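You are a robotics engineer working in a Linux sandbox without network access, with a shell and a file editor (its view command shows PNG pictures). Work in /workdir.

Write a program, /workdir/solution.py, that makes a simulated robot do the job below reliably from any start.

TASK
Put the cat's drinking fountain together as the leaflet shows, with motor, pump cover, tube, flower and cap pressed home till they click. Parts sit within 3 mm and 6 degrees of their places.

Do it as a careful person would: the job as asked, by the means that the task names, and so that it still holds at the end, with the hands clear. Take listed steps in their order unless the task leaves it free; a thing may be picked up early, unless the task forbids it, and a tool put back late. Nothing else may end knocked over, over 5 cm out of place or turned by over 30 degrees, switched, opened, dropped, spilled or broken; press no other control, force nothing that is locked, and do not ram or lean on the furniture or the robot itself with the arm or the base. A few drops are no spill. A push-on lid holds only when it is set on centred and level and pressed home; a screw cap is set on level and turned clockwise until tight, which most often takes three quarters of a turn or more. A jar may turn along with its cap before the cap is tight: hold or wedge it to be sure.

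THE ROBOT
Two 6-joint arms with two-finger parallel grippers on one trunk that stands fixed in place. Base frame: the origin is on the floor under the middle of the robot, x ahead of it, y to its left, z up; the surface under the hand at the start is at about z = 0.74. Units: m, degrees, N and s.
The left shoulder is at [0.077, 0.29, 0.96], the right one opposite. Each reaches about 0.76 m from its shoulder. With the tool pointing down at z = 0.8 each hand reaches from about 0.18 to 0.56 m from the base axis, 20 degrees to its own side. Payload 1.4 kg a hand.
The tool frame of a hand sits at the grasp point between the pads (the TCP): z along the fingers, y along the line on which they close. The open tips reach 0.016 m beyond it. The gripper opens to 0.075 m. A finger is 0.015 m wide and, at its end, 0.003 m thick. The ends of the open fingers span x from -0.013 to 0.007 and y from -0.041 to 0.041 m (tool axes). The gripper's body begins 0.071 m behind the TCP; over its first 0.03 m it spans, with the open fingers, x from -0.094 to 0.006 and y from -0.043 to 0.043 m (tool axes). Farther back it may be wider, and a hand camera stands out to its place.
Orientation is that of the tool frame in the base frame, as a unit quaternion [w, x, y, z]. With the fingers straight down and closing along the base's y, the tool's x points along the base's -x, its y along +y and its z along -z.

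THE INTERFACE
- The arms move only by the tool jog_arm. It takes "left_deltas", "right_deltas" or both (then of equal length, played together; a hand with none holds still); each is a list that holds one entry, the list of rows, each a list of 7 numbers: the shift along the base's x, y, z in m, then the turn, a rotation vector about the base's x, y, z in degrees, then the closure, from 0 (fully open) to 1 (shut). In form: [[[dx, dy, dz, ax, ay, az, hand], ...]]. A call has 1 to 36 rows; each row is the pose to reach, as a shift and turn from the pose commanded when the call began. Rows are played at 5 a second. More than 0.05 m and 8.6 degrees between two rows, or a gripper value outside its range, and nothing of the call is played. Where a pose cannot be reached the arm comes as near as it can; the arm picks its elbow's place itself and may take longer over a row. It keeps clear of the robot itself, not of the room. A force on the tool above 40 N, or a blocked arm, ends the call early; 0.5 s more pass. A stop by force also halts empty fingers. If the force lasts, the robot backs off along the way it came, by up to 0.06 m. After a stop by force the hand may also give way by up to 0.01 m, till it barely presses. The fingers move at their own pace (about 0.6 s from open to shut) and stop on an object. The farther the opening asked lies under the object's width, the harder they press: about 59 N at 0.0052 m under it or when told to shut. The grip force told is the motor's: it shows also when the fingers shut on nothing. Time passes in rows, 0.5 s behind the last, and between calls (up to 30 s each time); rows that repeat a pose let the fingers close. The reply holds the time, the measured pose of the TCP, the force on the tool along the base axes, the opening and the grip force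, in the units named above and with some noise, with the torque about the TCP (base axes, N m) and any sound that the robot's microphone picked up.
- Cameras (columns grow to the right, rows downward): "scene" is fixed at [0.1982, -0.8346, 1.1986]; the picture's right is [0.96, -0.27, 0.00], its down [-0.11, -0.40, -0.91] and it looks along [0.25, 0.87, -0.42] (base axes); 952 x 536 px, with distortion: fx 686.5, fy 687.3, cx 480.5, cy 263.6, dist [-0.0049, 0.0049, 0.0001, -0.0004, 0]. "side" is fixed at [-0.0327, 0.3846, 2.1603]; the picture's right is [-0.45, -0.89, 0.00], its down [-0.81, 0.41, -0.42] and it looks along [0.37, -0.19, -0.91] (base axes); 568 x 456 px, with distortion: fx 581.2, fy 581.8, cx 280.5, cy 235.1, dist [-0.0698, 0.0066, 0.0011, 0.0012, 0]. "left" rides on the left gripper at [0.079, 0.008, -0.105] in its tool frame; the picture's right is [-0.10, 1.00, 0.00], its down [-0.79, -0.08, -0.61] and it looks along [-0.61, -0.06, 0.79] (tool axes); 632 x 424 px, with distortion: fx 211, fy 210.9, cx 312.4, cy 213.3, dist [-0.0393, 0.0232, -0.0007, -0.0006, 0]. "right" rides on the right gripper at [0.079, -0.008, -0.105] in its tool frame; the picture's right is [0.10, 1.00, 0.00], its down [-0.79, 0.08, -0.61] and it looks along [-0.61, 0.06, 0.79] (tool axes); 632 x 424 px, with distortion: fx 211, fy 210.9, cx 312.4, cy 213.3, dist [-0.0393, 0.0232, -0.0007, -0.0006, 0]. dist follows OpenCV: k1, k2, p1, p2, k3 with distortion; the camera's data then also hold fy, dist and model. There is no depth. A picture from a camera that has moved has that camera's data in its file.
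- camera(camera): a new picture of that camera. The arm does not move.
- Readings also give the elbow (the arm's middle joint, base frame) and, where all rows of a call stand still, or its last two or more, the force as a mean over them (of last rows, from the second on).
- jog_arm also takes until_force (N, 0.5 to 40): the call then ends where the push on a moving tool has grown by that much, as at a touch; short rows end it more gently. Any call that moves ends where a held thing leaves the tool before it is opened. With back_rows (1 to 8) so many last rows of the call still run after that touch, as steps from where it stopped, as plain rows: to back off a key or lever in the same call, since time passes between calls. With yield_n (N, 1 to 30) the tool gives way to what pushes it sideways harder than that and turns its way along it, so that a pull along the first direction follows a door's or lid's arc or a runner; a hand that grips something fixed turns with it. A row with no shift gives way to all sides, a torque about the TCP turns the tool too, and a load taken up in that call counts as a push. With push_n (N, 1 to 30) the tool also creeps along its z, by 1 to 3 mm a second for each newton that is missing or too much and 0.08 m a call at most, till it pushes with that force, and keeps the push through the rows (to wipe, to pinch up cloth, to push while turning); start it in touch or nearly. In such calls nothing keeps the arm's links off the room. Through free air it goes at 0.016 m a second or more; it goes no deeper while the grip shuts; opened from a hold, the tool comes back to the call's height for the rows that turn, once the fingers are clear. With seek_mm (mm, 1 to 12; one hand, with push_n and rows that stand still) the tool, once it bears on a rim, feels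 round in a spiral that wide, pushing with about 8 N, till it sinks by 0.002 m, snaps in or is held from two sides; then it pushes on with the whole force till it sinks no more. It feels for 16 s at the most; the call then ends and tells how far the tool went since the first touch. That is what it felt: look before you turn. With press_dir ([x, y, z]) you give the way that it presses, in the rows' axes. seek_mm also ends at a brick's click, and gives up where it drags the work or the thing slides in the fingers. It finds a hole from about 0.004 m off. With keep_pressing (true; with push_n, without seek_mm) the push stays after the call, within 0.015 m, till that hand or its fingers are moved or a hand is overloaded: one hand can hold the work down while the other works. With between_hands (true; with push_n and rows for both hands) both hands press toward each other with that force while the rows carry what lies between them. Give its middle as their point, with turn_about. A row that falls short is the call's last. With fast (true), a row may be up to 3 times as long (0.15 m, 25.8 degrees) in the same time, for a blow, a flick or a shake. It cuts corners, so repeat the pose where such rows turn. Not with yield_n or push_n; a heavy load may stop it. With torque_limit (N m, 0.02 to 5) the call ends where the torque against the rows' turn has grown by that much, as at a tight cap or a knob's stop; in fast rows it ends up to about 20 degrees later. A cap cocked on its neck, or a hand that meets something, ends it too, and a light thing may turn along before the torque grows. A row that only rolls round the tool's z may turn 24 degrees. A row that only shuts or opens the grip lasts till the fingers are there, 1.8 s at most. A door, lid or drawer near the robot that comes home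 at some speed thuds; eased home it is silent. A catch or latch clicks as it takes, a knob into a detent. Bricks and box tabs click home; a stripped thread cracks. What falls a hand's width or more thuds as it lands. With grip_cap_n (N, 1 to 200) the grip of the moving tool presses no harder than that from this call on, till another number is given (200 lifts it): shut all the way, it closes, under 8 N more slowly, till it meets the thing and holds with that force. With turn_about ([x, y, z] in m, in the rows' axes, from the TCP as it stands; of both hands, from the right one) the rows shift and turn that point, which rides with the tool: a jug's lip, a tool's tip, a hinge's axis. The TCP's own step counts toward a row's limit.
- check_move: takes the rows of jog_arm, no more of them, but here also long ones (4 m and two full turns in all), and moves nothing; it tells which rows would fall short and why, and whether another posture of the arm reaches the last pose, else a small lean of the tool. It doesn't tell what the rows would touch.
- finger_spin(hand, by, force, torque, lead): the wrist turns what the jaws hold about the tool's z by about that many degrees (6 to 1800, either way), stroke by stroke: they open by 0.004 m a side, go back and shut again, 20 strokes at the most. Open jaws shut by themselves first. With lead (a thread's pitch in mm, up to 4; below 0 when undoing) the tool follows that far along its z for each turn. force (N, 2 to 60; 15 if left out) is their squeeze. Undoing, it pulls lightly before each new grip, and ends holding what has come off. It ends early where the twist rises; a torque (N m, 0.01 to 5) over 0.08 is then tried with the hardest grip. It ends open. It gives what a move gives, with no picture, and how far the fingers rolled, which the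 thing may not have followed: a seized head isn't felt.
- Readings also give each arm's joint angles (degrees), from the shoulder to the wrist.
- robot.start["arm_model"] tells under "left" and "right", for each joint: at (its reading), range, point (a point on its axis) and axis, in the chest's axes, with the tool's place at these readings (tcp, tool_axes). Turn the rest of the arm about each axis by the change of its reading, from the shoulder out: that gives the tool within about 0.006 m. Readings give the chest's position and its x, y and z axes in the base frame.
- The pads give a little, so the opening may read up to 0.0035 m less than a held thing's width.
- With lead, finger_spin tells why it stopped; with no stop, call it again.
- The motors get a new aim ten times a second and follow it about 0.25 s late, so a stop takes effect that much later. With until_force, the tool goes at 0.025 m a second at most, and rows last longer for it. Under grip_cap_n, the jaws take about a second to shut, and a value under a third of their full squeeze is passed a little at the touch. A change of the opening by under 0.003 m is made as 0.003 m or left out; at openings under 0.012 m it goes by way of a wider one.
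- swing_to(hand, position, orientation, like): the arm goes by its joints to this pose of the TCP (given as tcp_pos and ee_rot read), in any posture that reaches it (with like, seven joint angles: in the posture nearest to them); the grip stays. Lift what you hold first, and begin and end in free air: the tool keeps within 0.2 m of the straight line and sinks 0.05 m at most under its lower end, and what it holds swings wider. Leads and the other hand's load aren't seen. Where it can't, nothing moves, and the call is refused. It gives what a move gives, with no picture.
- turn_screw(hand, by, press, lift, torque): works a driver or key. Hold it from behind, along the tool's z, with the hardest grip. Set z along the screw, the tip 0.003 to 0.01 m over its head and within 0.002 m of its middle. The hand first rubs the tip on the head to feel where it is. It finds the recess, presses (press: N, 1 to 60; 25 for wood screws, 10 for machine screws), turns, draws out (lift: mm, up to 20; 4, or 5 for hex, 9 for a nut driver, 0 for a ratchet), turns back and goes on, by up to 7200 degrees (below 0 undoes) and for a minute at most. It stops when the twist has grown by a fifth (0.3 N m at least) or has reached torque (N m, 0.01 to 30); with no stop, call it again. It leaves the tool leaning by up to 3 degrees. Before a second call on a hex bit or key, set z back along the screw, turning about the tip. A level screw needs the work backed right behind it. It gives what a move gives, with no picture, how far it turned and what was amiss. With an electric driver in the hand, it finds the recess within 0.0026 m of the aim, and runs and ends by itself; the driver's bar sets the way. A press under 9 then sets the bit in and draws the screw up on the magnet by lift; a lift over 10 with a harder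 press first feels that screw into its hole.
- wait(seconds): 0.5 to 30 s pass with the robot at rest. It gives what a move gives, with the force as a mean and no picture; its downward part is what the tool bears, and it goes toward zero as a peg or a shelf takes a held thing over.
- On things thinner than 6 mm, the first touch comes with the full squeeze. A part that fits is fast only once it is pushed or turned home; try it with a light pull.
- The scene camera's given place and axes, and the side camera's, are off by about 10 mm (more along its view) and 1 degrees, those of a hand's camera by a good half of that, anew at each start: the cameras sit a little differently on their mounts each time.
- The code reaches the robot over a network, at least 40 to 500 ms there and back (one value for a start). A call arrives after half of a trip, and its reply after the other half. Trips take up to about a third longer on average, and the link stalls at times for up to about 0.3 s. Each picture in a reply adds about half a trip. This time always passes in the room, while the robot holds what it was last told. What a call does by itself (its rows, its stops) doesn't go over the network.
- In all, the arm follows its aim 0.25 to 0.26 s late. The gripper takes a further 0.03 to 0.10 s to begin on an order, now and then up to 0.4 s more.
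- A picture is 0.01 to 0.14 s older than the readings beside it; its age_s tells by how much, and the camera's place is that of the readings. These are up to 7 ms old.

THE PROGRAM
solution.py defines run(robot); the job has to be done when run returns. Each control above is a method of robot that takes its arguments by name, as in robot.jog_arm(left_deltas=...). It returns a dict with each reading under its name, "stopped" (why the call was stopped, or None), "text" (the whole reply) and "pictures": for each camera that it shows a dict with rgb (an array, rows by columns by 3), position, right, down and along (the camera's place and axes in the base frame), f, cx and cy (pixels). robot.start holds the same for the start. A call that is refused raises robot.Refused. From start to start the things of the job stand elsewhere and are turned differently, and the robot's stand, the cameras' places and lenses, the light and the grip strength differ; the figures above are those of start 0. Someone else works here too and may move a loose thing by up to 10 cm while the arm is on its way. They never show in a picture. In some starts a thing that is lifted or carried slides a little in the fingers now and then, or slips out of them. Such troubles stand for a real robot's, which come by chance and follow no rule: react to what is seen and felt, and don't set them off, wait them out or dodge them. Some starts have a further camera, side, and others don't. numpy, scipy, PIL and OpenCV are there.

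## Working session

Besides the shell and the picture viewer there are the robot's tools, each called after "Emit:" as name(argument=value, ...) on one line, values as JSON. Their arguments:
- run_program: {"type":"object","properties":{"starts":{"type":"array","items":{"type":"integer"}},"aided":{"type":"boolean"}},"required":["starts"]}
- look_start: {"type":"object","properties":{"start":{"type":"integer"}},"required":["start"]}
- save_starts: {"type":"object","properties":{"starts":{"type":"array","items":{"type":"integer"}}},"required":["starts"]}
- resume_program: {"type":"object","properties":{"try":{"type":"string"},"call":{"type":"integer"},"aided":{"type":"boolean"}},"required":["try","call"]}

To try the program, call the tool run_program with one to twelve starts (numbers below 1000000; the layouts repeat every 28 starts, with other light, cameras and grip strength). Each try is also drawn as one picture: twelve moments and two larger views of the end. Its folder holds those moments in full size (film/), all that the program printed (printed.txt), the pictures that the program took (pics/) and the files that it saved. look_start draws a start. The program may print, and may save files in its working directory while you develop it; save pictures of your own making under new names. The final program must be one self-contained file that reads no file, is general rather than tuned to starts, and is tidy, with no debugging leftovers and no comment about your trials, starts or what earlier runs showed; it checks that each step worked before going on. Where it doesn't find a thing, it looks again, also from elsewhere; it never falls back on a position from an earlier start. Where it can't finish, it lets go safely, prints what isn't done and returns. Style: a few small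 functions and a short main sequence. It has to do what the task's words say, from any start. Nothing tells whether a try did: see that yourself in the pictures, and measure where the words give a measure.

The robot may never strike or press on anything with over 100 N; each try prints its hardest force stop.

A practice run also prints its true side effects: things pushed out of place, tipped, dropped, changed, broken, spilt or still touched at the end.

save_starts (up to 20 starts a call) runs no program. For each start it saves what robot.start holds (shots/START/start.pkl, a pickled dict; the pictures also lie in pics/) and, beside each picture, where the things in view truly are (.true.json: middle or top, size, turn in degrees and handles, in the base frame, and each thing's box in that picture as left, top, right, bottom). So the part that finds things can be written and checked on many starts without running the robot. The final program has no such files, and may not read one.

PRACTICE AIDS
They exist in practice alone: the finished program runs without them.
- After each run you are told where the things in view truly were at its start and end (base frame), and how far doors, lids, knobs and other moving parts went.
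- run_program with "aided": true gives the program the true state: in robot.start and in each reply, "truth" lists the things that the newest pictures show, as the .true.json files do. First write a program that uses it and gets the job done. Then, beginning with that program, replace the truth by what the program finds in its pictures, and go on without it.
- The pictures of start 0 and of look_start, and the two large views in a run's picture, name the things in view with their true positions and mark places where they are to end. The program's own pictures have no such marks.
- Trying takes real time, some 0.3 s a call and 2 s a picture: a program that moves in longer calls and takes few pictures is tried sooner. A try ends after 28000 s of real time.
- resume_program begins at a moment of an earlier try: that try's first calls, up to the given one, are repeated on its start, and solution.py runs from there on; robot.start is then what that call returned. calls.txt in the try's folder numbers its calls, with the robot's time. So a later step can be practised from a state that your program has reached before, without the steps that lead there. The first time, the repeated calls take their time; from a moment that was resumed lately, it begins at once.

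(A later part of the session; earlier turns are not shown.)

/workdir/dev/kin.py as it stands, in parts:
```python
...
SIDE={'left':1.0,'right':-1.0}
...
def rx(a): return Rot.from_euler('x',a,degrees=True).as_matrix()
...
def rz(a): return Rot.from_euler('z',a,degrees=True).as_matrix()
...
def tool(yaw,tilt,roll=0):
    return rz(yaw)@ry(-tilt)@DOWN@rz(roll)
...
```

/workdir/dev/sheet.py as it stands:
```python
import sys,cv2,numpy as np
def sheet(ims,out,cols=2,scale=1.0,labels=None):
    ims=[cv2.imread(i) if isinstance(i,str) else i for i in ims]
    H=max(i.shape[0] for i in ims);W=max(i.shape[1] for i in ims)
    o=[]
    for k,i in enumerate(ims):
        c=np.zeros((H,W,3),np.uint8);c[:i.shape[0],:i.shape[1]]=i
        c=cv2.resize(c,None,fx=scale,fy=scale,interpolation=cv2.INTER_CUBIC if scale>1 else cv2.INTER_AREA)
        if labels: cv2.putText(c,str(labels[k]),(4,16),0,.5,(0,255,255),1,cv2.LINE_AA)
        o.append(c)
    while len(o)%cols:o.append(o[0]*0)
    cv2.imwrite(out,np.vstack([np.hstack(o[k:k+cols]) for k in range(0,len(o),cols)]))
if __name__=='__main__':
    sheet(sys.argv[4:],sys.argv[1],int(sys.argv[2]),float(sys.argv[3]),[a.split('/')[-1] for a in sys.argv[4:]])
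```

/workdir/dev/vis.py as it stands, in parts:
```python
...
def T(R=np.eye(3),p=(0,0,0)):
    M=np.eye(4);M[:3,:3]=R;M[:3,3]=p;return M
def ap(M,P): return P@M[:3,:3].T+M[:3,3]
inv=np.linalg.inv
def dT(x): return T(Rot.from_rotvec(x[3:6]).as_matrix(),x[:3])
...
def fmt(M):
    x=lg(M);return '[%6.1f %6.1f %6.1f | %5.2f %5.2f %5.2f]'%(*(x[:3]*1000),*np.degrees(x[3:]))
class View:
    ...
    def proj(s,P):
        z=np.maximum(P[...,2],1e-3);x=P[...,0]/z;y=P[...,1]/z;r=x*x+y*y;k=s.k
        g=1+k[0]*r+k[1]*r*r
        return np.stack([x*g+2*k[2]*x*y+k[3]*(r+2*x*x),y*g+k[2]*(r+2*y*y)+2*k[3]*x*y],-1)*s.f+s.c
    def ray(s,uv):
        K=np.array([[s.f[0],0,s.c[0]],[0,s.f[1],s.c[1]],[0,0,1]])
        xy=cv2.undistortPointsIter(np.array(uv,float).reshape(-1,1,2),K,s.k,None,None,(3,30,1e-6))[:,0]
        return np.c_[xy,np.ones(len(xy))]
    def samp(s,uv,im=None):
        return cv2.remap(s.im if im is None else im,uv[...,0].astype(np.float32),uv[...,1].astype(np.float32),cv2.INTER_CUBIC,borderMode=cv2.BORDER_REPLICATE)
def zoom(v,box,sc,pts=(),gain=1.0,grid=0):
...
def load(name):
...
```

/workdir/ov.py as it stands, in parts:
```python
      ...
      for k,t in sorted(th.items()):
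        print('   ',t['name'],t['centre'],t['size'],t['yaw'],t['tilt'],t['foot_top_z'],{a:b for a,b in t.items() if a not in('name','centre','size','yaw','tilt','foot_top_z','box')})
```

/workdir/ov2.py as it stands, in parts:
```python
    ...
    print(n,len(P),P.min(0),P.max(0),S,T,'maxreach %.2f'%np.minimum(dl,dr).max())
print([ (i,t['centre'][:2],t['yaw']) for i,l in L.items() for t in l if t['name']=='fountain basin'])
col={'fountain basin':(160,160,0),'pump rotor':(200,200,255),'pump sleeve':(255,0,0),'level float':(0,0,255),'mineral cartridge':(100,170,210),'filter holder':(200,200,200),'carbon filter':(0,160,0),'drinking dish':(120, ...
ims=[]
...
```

View /workdir/v/a.png

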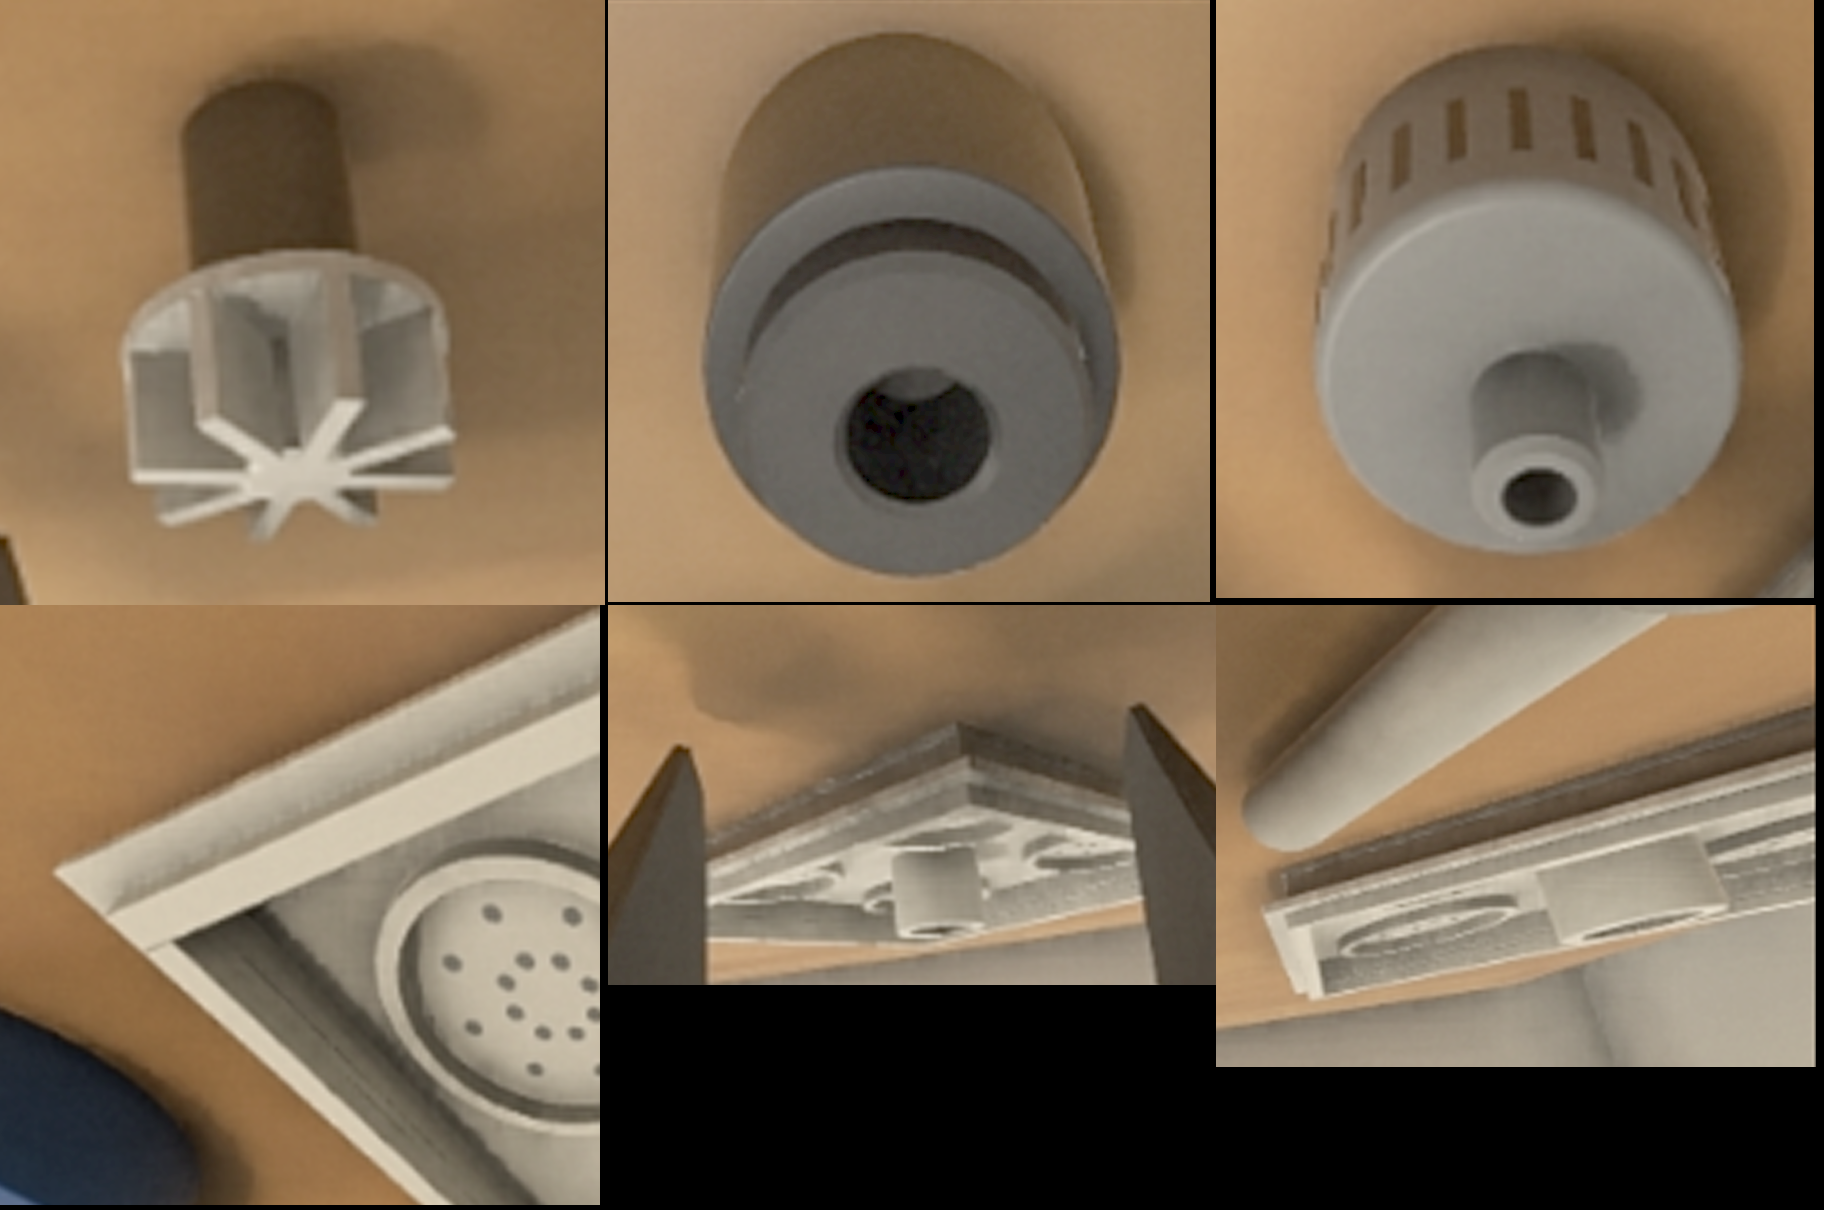

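View /workdir/v/b.png

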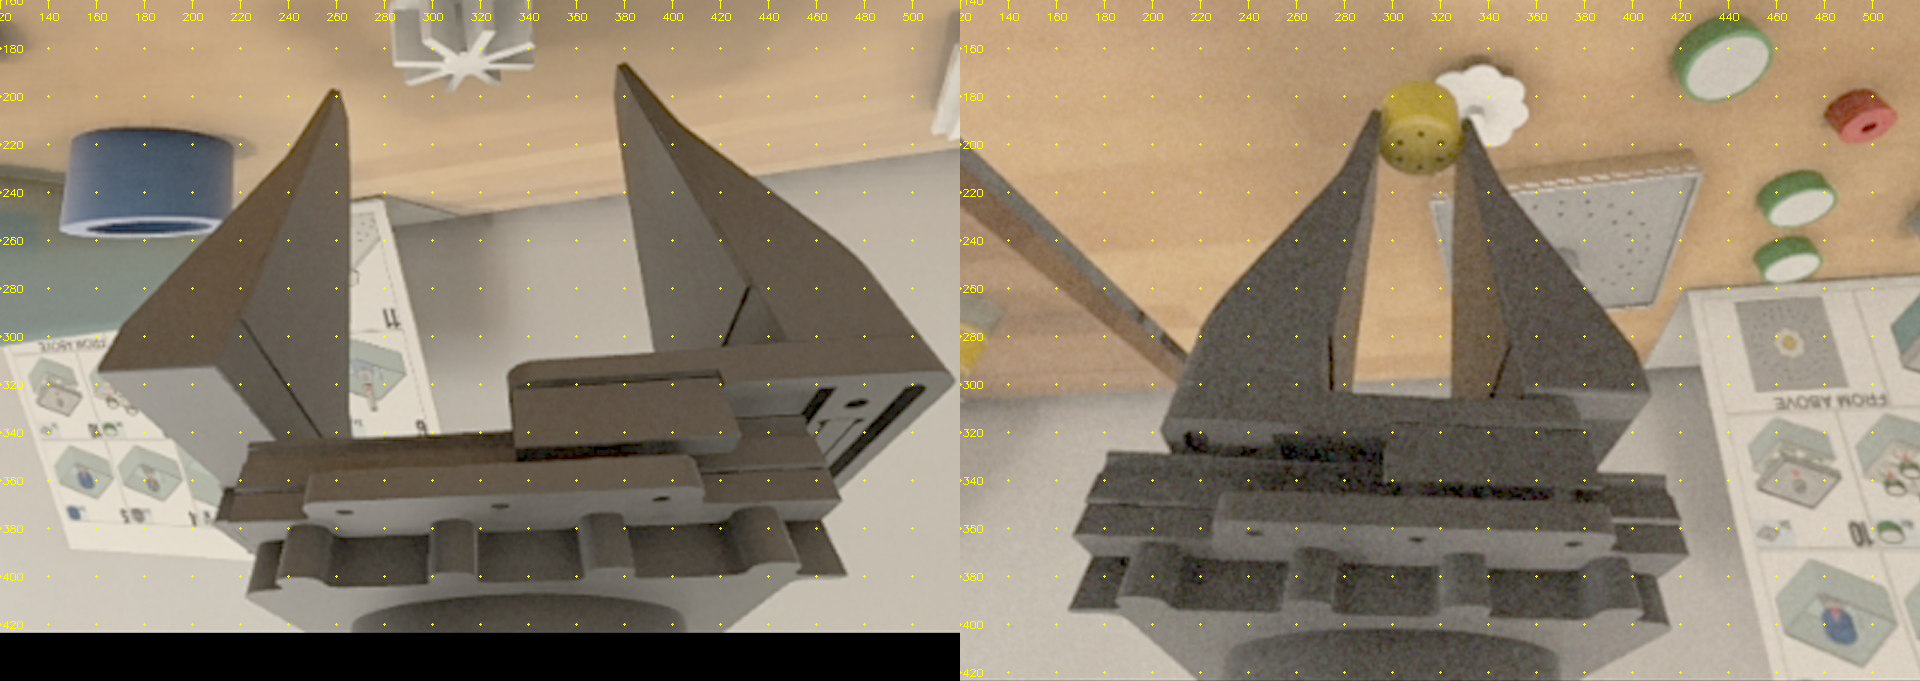

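```bash
cd /workdir; cat > dev/mod.py <<'E'
from vis import *
# solids: (ri,ro,z0,z1,cx,cy,square) mm ; edges: (kind,r,z,z1,cx,cy)
def ring(ri,ro,z0,z1,cx=0,cy=0,sq=0): return (ri,ro,z0,z1,cx,cy,sq)
def O(r,z,cx=0,cy=0): return ['o',r,z,z,cx,cy]
def S(r,z): return ['s',r,z,z,0,0]
def V_(r,z0,z1,cx=0,cy=0): return ['v',r,z0,z1,cx,cy]
def Pp(r,z0,z1): return ['p',r,z0,z1,0,0]
Q=[(37,37),(-37,37),(-37,-37),(37,-37)]
M={
'pump motor':([ring(6.5,20,0,23),ring(6.5,16.7,23,30)],[O(20,1),O(20,23),O(16.7,23),O(16.7,29),O(6.5,29),V_(20,1,23)]),
'pump rotor':([ring(0,6,0,16),ring(0,11.5,16,29)],[O(6,0),V_(6,0,16),O(11.5,16)]),
'pump cover':([ring(0,20,0,23),ring(3,6,23,34)],[O(20,0),O(19.5,23),V_(20,0,22),O(6,23),V_(6,23,33),O(6,33),O(3,34)]),
'pump sleeve':([ring(21,28,0,32)],[O(28,0),O(28,32),O(21,32),V_(28,0,32)]),
'riser tube':([ring(6.3,14,0,3),ring(6.3,9,3,76)],[O(14,0),O(14,3),V_(9,3,75),O(9,75),O(6.3,76),O(7,0)]),
'mineral cartridge':([ring(0,14,0,42)],[O(14,1),O(14,42),V_(14,1,42)]),
'level float':([ring(3.8,13,0,18)],[O(13,0),O(13,18),O(3.8,18),V_(13,0,18)]),
'carbon filter':([ring(0,21,0,16.5)],[O(21,1.5),O(21,16),O(18,17),V_(21,1.5,16)]),
'flower spout':([ring(0,13.3,0,15),ring(0,25,15,19),ring(0,5,19,27)],[['f',27,19,19,0,0],O(5,27),O(5,19),V_(5,19,27)]),
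'bubbler cap':([ring(0,11,0,16)],[O(11,0),O(11,16),V_(11,0,16)]),
'fountain basin':([ring(76,80,0,69.5,sq=1),ring(0,80,0,3,sq=1),ring(20.3,24,3,10),ring(14.5,17.5,3,13,47,0),ring(0,3,3,38,-52,0)],
   [S(80,0),S(79.5,69),S(76.5,69),O(20.5,10),O(24,10),O(14.5,13,47,0),O(17.5,13,47,0),O(24,3),O(20.5,3),V_(3,3,38,-52,0),O(3,38,-52,0),S(76,3)]),
'filter holder':([ring(71,75.5,0,15,sq=1),ring(75,80,7,9,sq=1),ring(0,75,0,3,sq=1),ring(10,14,3,27)]+[ring(21.5,24.5,3,7,*q) for q in Q],
   [S(80,9),S(75.5,15),S(71,15),O(10,27),O(14,27),V_(14,3,27)]+[O(21.5,7,*q) for q in Q]+[O(24.5,7,*q) for q in Q]),
'drinking dish':([ring(78,80,0,21,sq=1),ring(0,80,0,17.5,sq=1),ring(10.5,14,17,35)],[S(80,21),S(78,21),S(80,0),O(10.5,35),O(14,35),V_(14,18,35),O(14,17.5)]),
}
def blocked(P,eye,solids,eps=.6):
    D=eye-P; L=np.linalg.norm(D,axis=1); D=D/L[:,None]; dz=np.where(abs(D[:,2])<1e-6,1e-6,D[:,2])
    hit=np.zeros(len(P),bool)
    for ri,ro,z0,z1,cx,cy,sq in solids:
        a=(z0+eps-P[:,2])/dz;b=(z1-eps-P[:,2])/dz
        t0=np.maximum(np.minimum(a,b),0);t1=np.minimum(np.maximum(a,b),L)
        p=P[:,:2]-[cx,cy];d=D[:,:2]
        if sq:
            d=np.where(abs(d)<1e-6,1e-6,d);a=(-ro+eps-p)/d;b=(ro-eps-p)/d
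            t0=np.maximum(t0,np.minimum(a,b).max(1));t1=np.minimum(t1,np.maximum(a,b).min(1))
            far=np.maximum(abs(p+d*t0[:,None]).max(1),abs(p+d*t1[:,None]).max(1));near=0
        else:
            nr=lambda t:np.linalg.norm(p+d*t[:,None],axis=1)
            far=np.maximum(nr(t0),nr(t1));near=nr(np.clip(-(p*d).sum(1)/((d*d).sum(1)+1e-12),t0,np.maximum(t0,t1)))
        hit|=(t1>t0)&(near<ro-eps)&((far>ri+eps)|(ri==0))
    return hit
def curves(edges,eye,sp=2.5):
    out=[]
    for k,(kind,r,z0,z1,cx,cy) in enumerate(edges):
        if kind in 'of':
            a=np.linspace(0,2*np.pi,max(12,int(2*np.pi*r/sp)),endpoint=False)
            rad=np.c_[np.cos(a),np.sin(a),0*a];tg=np.c_[-np.sin(a),np.cos(a),0*a];P=rad*r+[cx,cy,z0]
            if kind=='f':
                b=np.radians(np.arange(-40,41,16));c=np.repeat(np.arange(8)*np.pi/4,len(b));b=np.tile(b,8)+c
                rad=np.c_[np.cos(b),np.sin(b),0*b];tg=np.c_[-np.sin(b),np.cos(b),0*b];P=(r-10)*np.c_[np.cos(c),np.sin(c),0*c]+10*rad+[0,0,z0]
        elif kind=='s':
            u=np.arange(-r+10,r-9,sp*1.6);P=[];tg=[];rad=[]
            for n in ([1,0,0],[0,1,0],[-1,0,0],[0,-1,0]):
                n=np.array(n,float);t=np.cross([0,0,1],n);P.append(n*r+u[:,None]*t+[0,0,z0]);tg.append(t+0*u[:,None]);rad.append(n+0*u[:,None])
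            P,tg,rad=map(np.vstack,(P,tg,rad))
        elif kind=='v':
            d=eye[:2]-[cx,cy];D=np.hypot(*d)
            if D<=r*1.2: continue
            z=np.arange(z0+1.5,z1-1,sp*.7);a=np.repeat(np.arctan2(d[1],d[0])+np.array([1,-1])*np.arccos(r/D),len(z))
            rad=np.c_[np.cos(a),np.sin(a),0*a];P=rad*r+np.c_[cx+0*a,cy+0*a,np.tile(z,2)];tg=np.tile([0,0,1.],(len(a),1))
        out.append((P,tg,rad,np.full(len(P),k)))
    return [np.concatenate(a) for a in zip(*out)]
FING=np.array([[3,0,16],[3,3,16],[6,12,-25],[6,22,-57],[6,22,-68],[6,0,-68],[-3,0,16],[-94,0,-68],[-94,8,-68]])*1e-3
def gmask(v,mount=None):
    Mi=inv(v.T)@v.tool if mount is None else inv(mount)
    m=np.zeros(v.rgb.shape[:2],np.uint8)
    for s in(1,-1):
        P=(FING+[0,v.w/2,0])*[1,s,1]
        cv2.fillConvexPoly(m,cv2.convexHull(np.round(v.proj(ap(Mi,P))).astype(np.int32)),1)
    P=np.array([[x,y,z] for x in(.008,-.09) for y in(-.05,.05) for z in(-.064,-.11)])
    cv2.fillConvexPoly(m,cv2.convexHull(np.round(v.proj(ap(Mi,P))).astype(np.int32)),1)
    return cv2.dilate(m,np.ones((13,13),np.uint8))
def truth_T(t):
    if t['name']=='riser tube' and t['tilt']>45:
        R=rz(t['yaw'])@rx(t['tilt'])
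    else: R=rz(t['yaw'])
    return T(R,np.array(t['centre'])-R[:,2]*t['size'][2]/2 if t['tilt'] else [*t['centre'][:2],t['foot_top_z'][0]])
def visible(v,Tc,objs,i,mask):
    name,To=objs[i];eye=ap(inv(To),Tc[:3,3])*1000
    P,tg,rad,k=curves(M[name][1],eye)
    C=inv(Tc)@To;Pc=ap(C,P/1000);uv=v.proj(Pc);H,W=v.rgb.shape[:2]
    g=(Pc[:,2]>.02)&(abs(Pc[:,0])<1.7*Pc[:,2])&(abs(Pc[:,1])<1.3*Pc[:,2])&(uv[:,0]>4)&(uv[:,0]<W-5)&(uv[:,1]>4)&(uv[:,1]<H-5)
    if mask is not None: g[g]=mask[uv[g,1].astype(int),uv[g,0].astype(int)]==0
    for n2,T2 in objs:
        if g.any():
            X=inv(T2)@To;g[g]=~blocked(ap(X,P[g]/1000)*1000,ap(inv(T2),Tc[:3,3])*1000,M[n2][0],.6 if T2 is To else -1)
    t=v.proj(ap(C,(P+tg*.1)/1000))-uv;t/=np.linalg.norm(t,axis=1)[:,None]+1e-12
    return P[g],rad[g],k[g],uv[g],np.c_[t[:,1],-t[:,0]][g]
def prep(v):
    a=v.rgb.astype(np.float32)
    v.im=cv2.GaussianBlur(a/a.mean(),(0,0),.6)
def search(v,uv,n,reach):
    t=np.arange(-reach-1,reach+1.01,.5);tg=np.c_[-n[:,1],n[:,0]]
    pr=sum(v.samp(uv[:,None]+n[:,None]*t[None,:,None]+k*tg[:,None]) for k in(-1,0,1))/3
    d=pr[:,2:]-pr[:,:-2];lum=d.mean(2);g=np.sqrt(lum**2+4*((d-lum[...,None])**2).mean(2));t=t[1:-1]
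    pk=(g[:,1:-1]>=g[:,:-2])&(g[:,1:-1]>=g[:,2:])
    sc=np.where(pk,np.minimum(g[:,1:-1],.15)*np.exp(-.5*(t[1:-1]/(.7*reach))**2),0);j=sc.argmax(1)+1;r=np.arange(len(uv))
    a,b,c=g[r,j-1],g[r,j],g[r,j+1]
    off=t[j]+.25*(a-c)/np.minimum(a-2*b+c,-1e-9)
    w=np.clip((b-.012)/.05,0,1)*(sc.max(1)>0)
    return np.where(w>0,off,0),w
def coarse(v,Tc,objs,mask,R=30):
    d=[visible(v,Tc,objs,i,mask) for i in range(len(objs))]
    uv=np.vstack([a[3] for a in d]);n=np.vstack([a[4] for a in d]);ray=v.ray(uv)
    im=cv2.GaussianBlur(v.im,(0,0),1.2);gx=cv2.Sobel(im,5,1,0)/8;gy=cv2.Sobel(im,5,0,1)/8
    s=np.random.default_rng(0).permutation(len(uv))[:400];ray=ray[s];n=n[s]
    best=np.zeros(3)
    for rng,st in((7,.7),(1,.25)):
        g=np.arange(-rng,rng+.01,st);G=np.stack(np.meshgrid(g,g,g),-1).reshape(-1,3)+best
        Rm=Rot.from_rotvec(G,degrees=True).as_matrix()
        u=v.proj(np.einsum('kji,nj->kni',Rm,ray)).astype(np.float32)
        f=lambda I:cv2.remap(I,u[...,0],u[...,1],cv2.INTER_LINEAR)
        a=np.linalg.norm(f(gx)*n[None,:,:1]+f(gy)*n[None,:,1:],axis=2);b=np.linalg.norm(f(gx)*n[None,:,1:]-f(gy)*n[None,:,:1],axis=2)
        best=G[(np.minimum(a,.08)-.7*np.minimum(b,.08)).sum(1).argmax()]
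    return Tc@T(Rot.from_rotvec(best,degrees=True).as_matrix())
def fitcam(v,Tc,objs,mask,reaches=(6,5,4,3,2,2)):
    for reach in reaches:
        d=[visible(v,Tc,objs,i,mask) for i in range(len(objs))]
        P=np.vstack([ap(o[1],a[0]/1000) for a,o in zip(d,objs)]);uv=np.vstack([a[3] for a in d]);n=np.vstack([a[4] for a in d])
        off,w=search(v,uv,n,reach);m=uv+n*off[:,None]
        f=lambda x:w*((v.proj(ap(inv(Tc@dT(x)),P))-m)*n).sum(1)
        r=least_squares(f,np.zeros(6),loss='cauchy',f_scale=reach/4,x_scale=[.001]*3+[.005]*3,max_nfev=10);Tc=Tc@dT(r.x)
    return Tc,uv,m[w>0],r.fun[w>.5]
E
cat > dev/c1.py <<'E'
from mod import *
from sheet import sheet
V=[v for v in load('e1') if v.cam in SIDE]
objs=[(t['name'],truth_T(t)) for t in V[0].truth]
ims=[]
for i,v in enumerate(V):
    prep(v);mask=gmask(v)
    ob=[o for o in objs if np.linalg.norm(o[1][:3,3]-v.T[:3,3])<.5]
    Tc=coarse(v,v.T,ob,mask);Tc,uv,m,res=fitcam(v,Tc,ob,mask)
    tl=Tc@inv(v.T)@v.tool
    print(i,v.cam,v.q,'cam',fmt(inv(v.T)@Tc),'tool(base)',np.round(1000*(tl[:3,3]-v.tool[:3,3]),1),np.round(Rot.from_matrix(tl[:3,:3]@v.tool[:3,:3].T).as_rotvec(degrees=True),1),'%.2f'%np.median(abs(res)),len(res))
    ims.append(zoom(v,(0,0,632,300),1.5,[(uv,(0,0,255))],1.3))
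sheet([ims[i] for i in (0,1,6,8,10,11,13,14,19,20)],'../v/a.png',2)
E
cd dev; time python3 c1.py
```

```text
0 right [17.6 15.5 88.3 76.  89.7 17.5] cam [   7.8    5.0    3.8 |  0.85 -1.82  1.56] tool(base) [ 4.3  4.1 -1. ] [-0.6  0.8 -2.3] 0.46 1506
1 left [31.4 16.4 87.1 76.4 89.9 31.3] cam [   3.4   -9.3    6.1 | -2.23 -1.91  1.39] tool(base) [ 0.2 -1.  -7.3] [-0.9 -2.2 -2.3] 0.35 1174
2 left [22.7 33.  62.6 59.8 93.4  7.2] cam [   1.7   -5.2    0.5 | -1.96 -1.14  1.89] tool(base) [-0.3 -0.9 -0.9] [ 0.4 -2.2 -2. ] 0.49 1420
3 left [17.2 40.6 51.7 58.  93.5  6.4] cam [   2.9   -4.8   -0.9 | -2.00 -0.86  1.70] tool(base) [-0.7  1.1  0.2] [ 0.7 -2.2 -1.5] 0.43 639
4 left [23.8 47.6 45.9 51.7 94.9  7.3] cam [   3.7   -4.9    6.0 | -1.37 -1.64  1.53] tool(base) [ 4.9 -1.6 -3.5] [ 0.5 -1.5 -2.1] 0.35 719
5 left [27.5 51.  51.8 47.8 96.1 11.1] cam [   4.0   -4.6    3.9 | -1.67 -1.39  1.69] tool(base) [ 3.3 -0.2 -2.2] [ 0.4 -1.8 -2. ] 0.36 1055
6 left [30.6 56.5 38.5 74.9 91.4  5.7] cam [   3.0   -6.5    6.3 | -1.82 -0.92  1.79] tool(base) [ 3.1 -0.7 -5.9] [-0.3 -1.9 -1.9] 0.45 1662
7 left [28.6 52.9 52.8 54.5 91.3  3.8] cam [   1.9   -5.8    3.0 | -1.65 -0.94  1.92] tool(base) [ 1.1 -0.8 -3.3] [ 0.2 -1.9 -1.9] 0.44 1419
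8 left [27.7 53.2 59.6 42.4 91.3  2.8] cam [   2.4   -5.5    2.6 | -1.67 -1.03  1.84] tool(base) [ 1.3 -0.6 -2.6] [ 0.2 -2.  -1.8] 0.43 1139
9 left [39.1 37.5 95.8 36.7 89.9  0.1] cam [   3.2   -5.0    6.9 | -1.54 -1.21  2.10] tool(base) [ 3.2 -2.5 -5.7] [-0.5 -1.6 -2.3] 0.34 695
10 left [1.610e+01 3.070e+01 1.074e+02 3.190e+01 9.040e+01 1.000e-01] cam [   0.7   -1.8    3.2 | -0.79 -0.44  2.20] tool(base) [ 2.  -1.1 -2.2] [ 1.  -1.2 -1.8] 0.68 1251
11 left [13.6 45.9 80.7 43.2 90.2  0.1] cam [   1.6   -0.9    1.4 | -0.25 -0.72  2.12] tool(base) [ 0.7 -0.3 -1.2] [ 1.  -0.6 -2. ] 0.74 1100
12 left [-12.5  30.9 109.8  29.3  90.2   0.2] cam [   5.4   -4.6    1.3 | -2.01 -1.14  2.10] tool(base) [ 0.5  2.8 -0.8] [ 1.  -1.8 -2.3] 0.50 992
13 left [-15.7  56.9  51.9  50.9  90.1   0.1] cam [   5.4   -5.5   -0.1 | -2.04 -1.44  1.33] tool(base) [-1.   2.  -0.5] [ 0.7 -1.9 -2. ] 0.65 771
14 left [-15.8  59.7  58.   42.   90.1   0. ] cam [   5.0   -1.3    1.6 | -0.04 -1.60  1.71] tool(base) [ 0.4  1.6 -1.9] [ 0.6  0.1 -2.3] 0.68 694
15 left [14.6 51.2 60.6 38.3 90.1  0.2] cam [  -1.1   -1.3    1.3 | -1.19 -0.25  2.85] tool(base) [ 1.1 -2.2  0.7] [ 2.  -1.9 -1.4] 0.47 425
16 right [ -9.8  25.4 121.7  23.   89.8   0. ] cam [   5.9    2.0    3.9 |  0.16 -0.93  2.25] tool(base) [ 4.2  3.5 -1.4] [ 1.   0.1 -2.2] 0.41 682
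17 right [-4.7 36.7 99.8 33.6 90.   0.1] cam [   4.0    2.6    4.1 |  0.43 -0.81  2.16] tool(base) [ 4.1  2.3 -1.6] [ 1.   0.4 -2.1] 0.43 831
18 right [ 13.6  37.5 101.   31.4  89.8   0. ] cam [   2.9    2.7    3.6 |  0.68 -1.16  1.84] tool(base) [ 3.1  1.4 -1.6] [ 0.3  0.8 -2.1] 0.36 670
19 right [ 2.5 57.1 58.3 44.8 90.  -0.3] cam [   2.2    3.2    2.8 |  0.81 -1.17  1.70] tool(base) [ 3.1 -0.  -0.4] [ 0.7  0.9 -1.9] 0.57 596
20 right [23.1 50.7 74.4 44.8 90.   0. ] cam [   1.1    2.6    3.6 |  1.01 -0.97  1.67] tool(base) [ 2.9  0.3 -2.2] [ 0.   1.1 -1.9] 0.48 958
21 right [44.3 35.1 97.4 37.5 90.   0. ] cam [  -1.5   -0.2    3.9 |  1.05 -1.22  1.59] tool(base) [ 4.  -2.  -4.5] [-0.5  0.9 -2. ] 0.40 665
real	0m20.957s
user	0m19.647s
sys	0m3.234s
```

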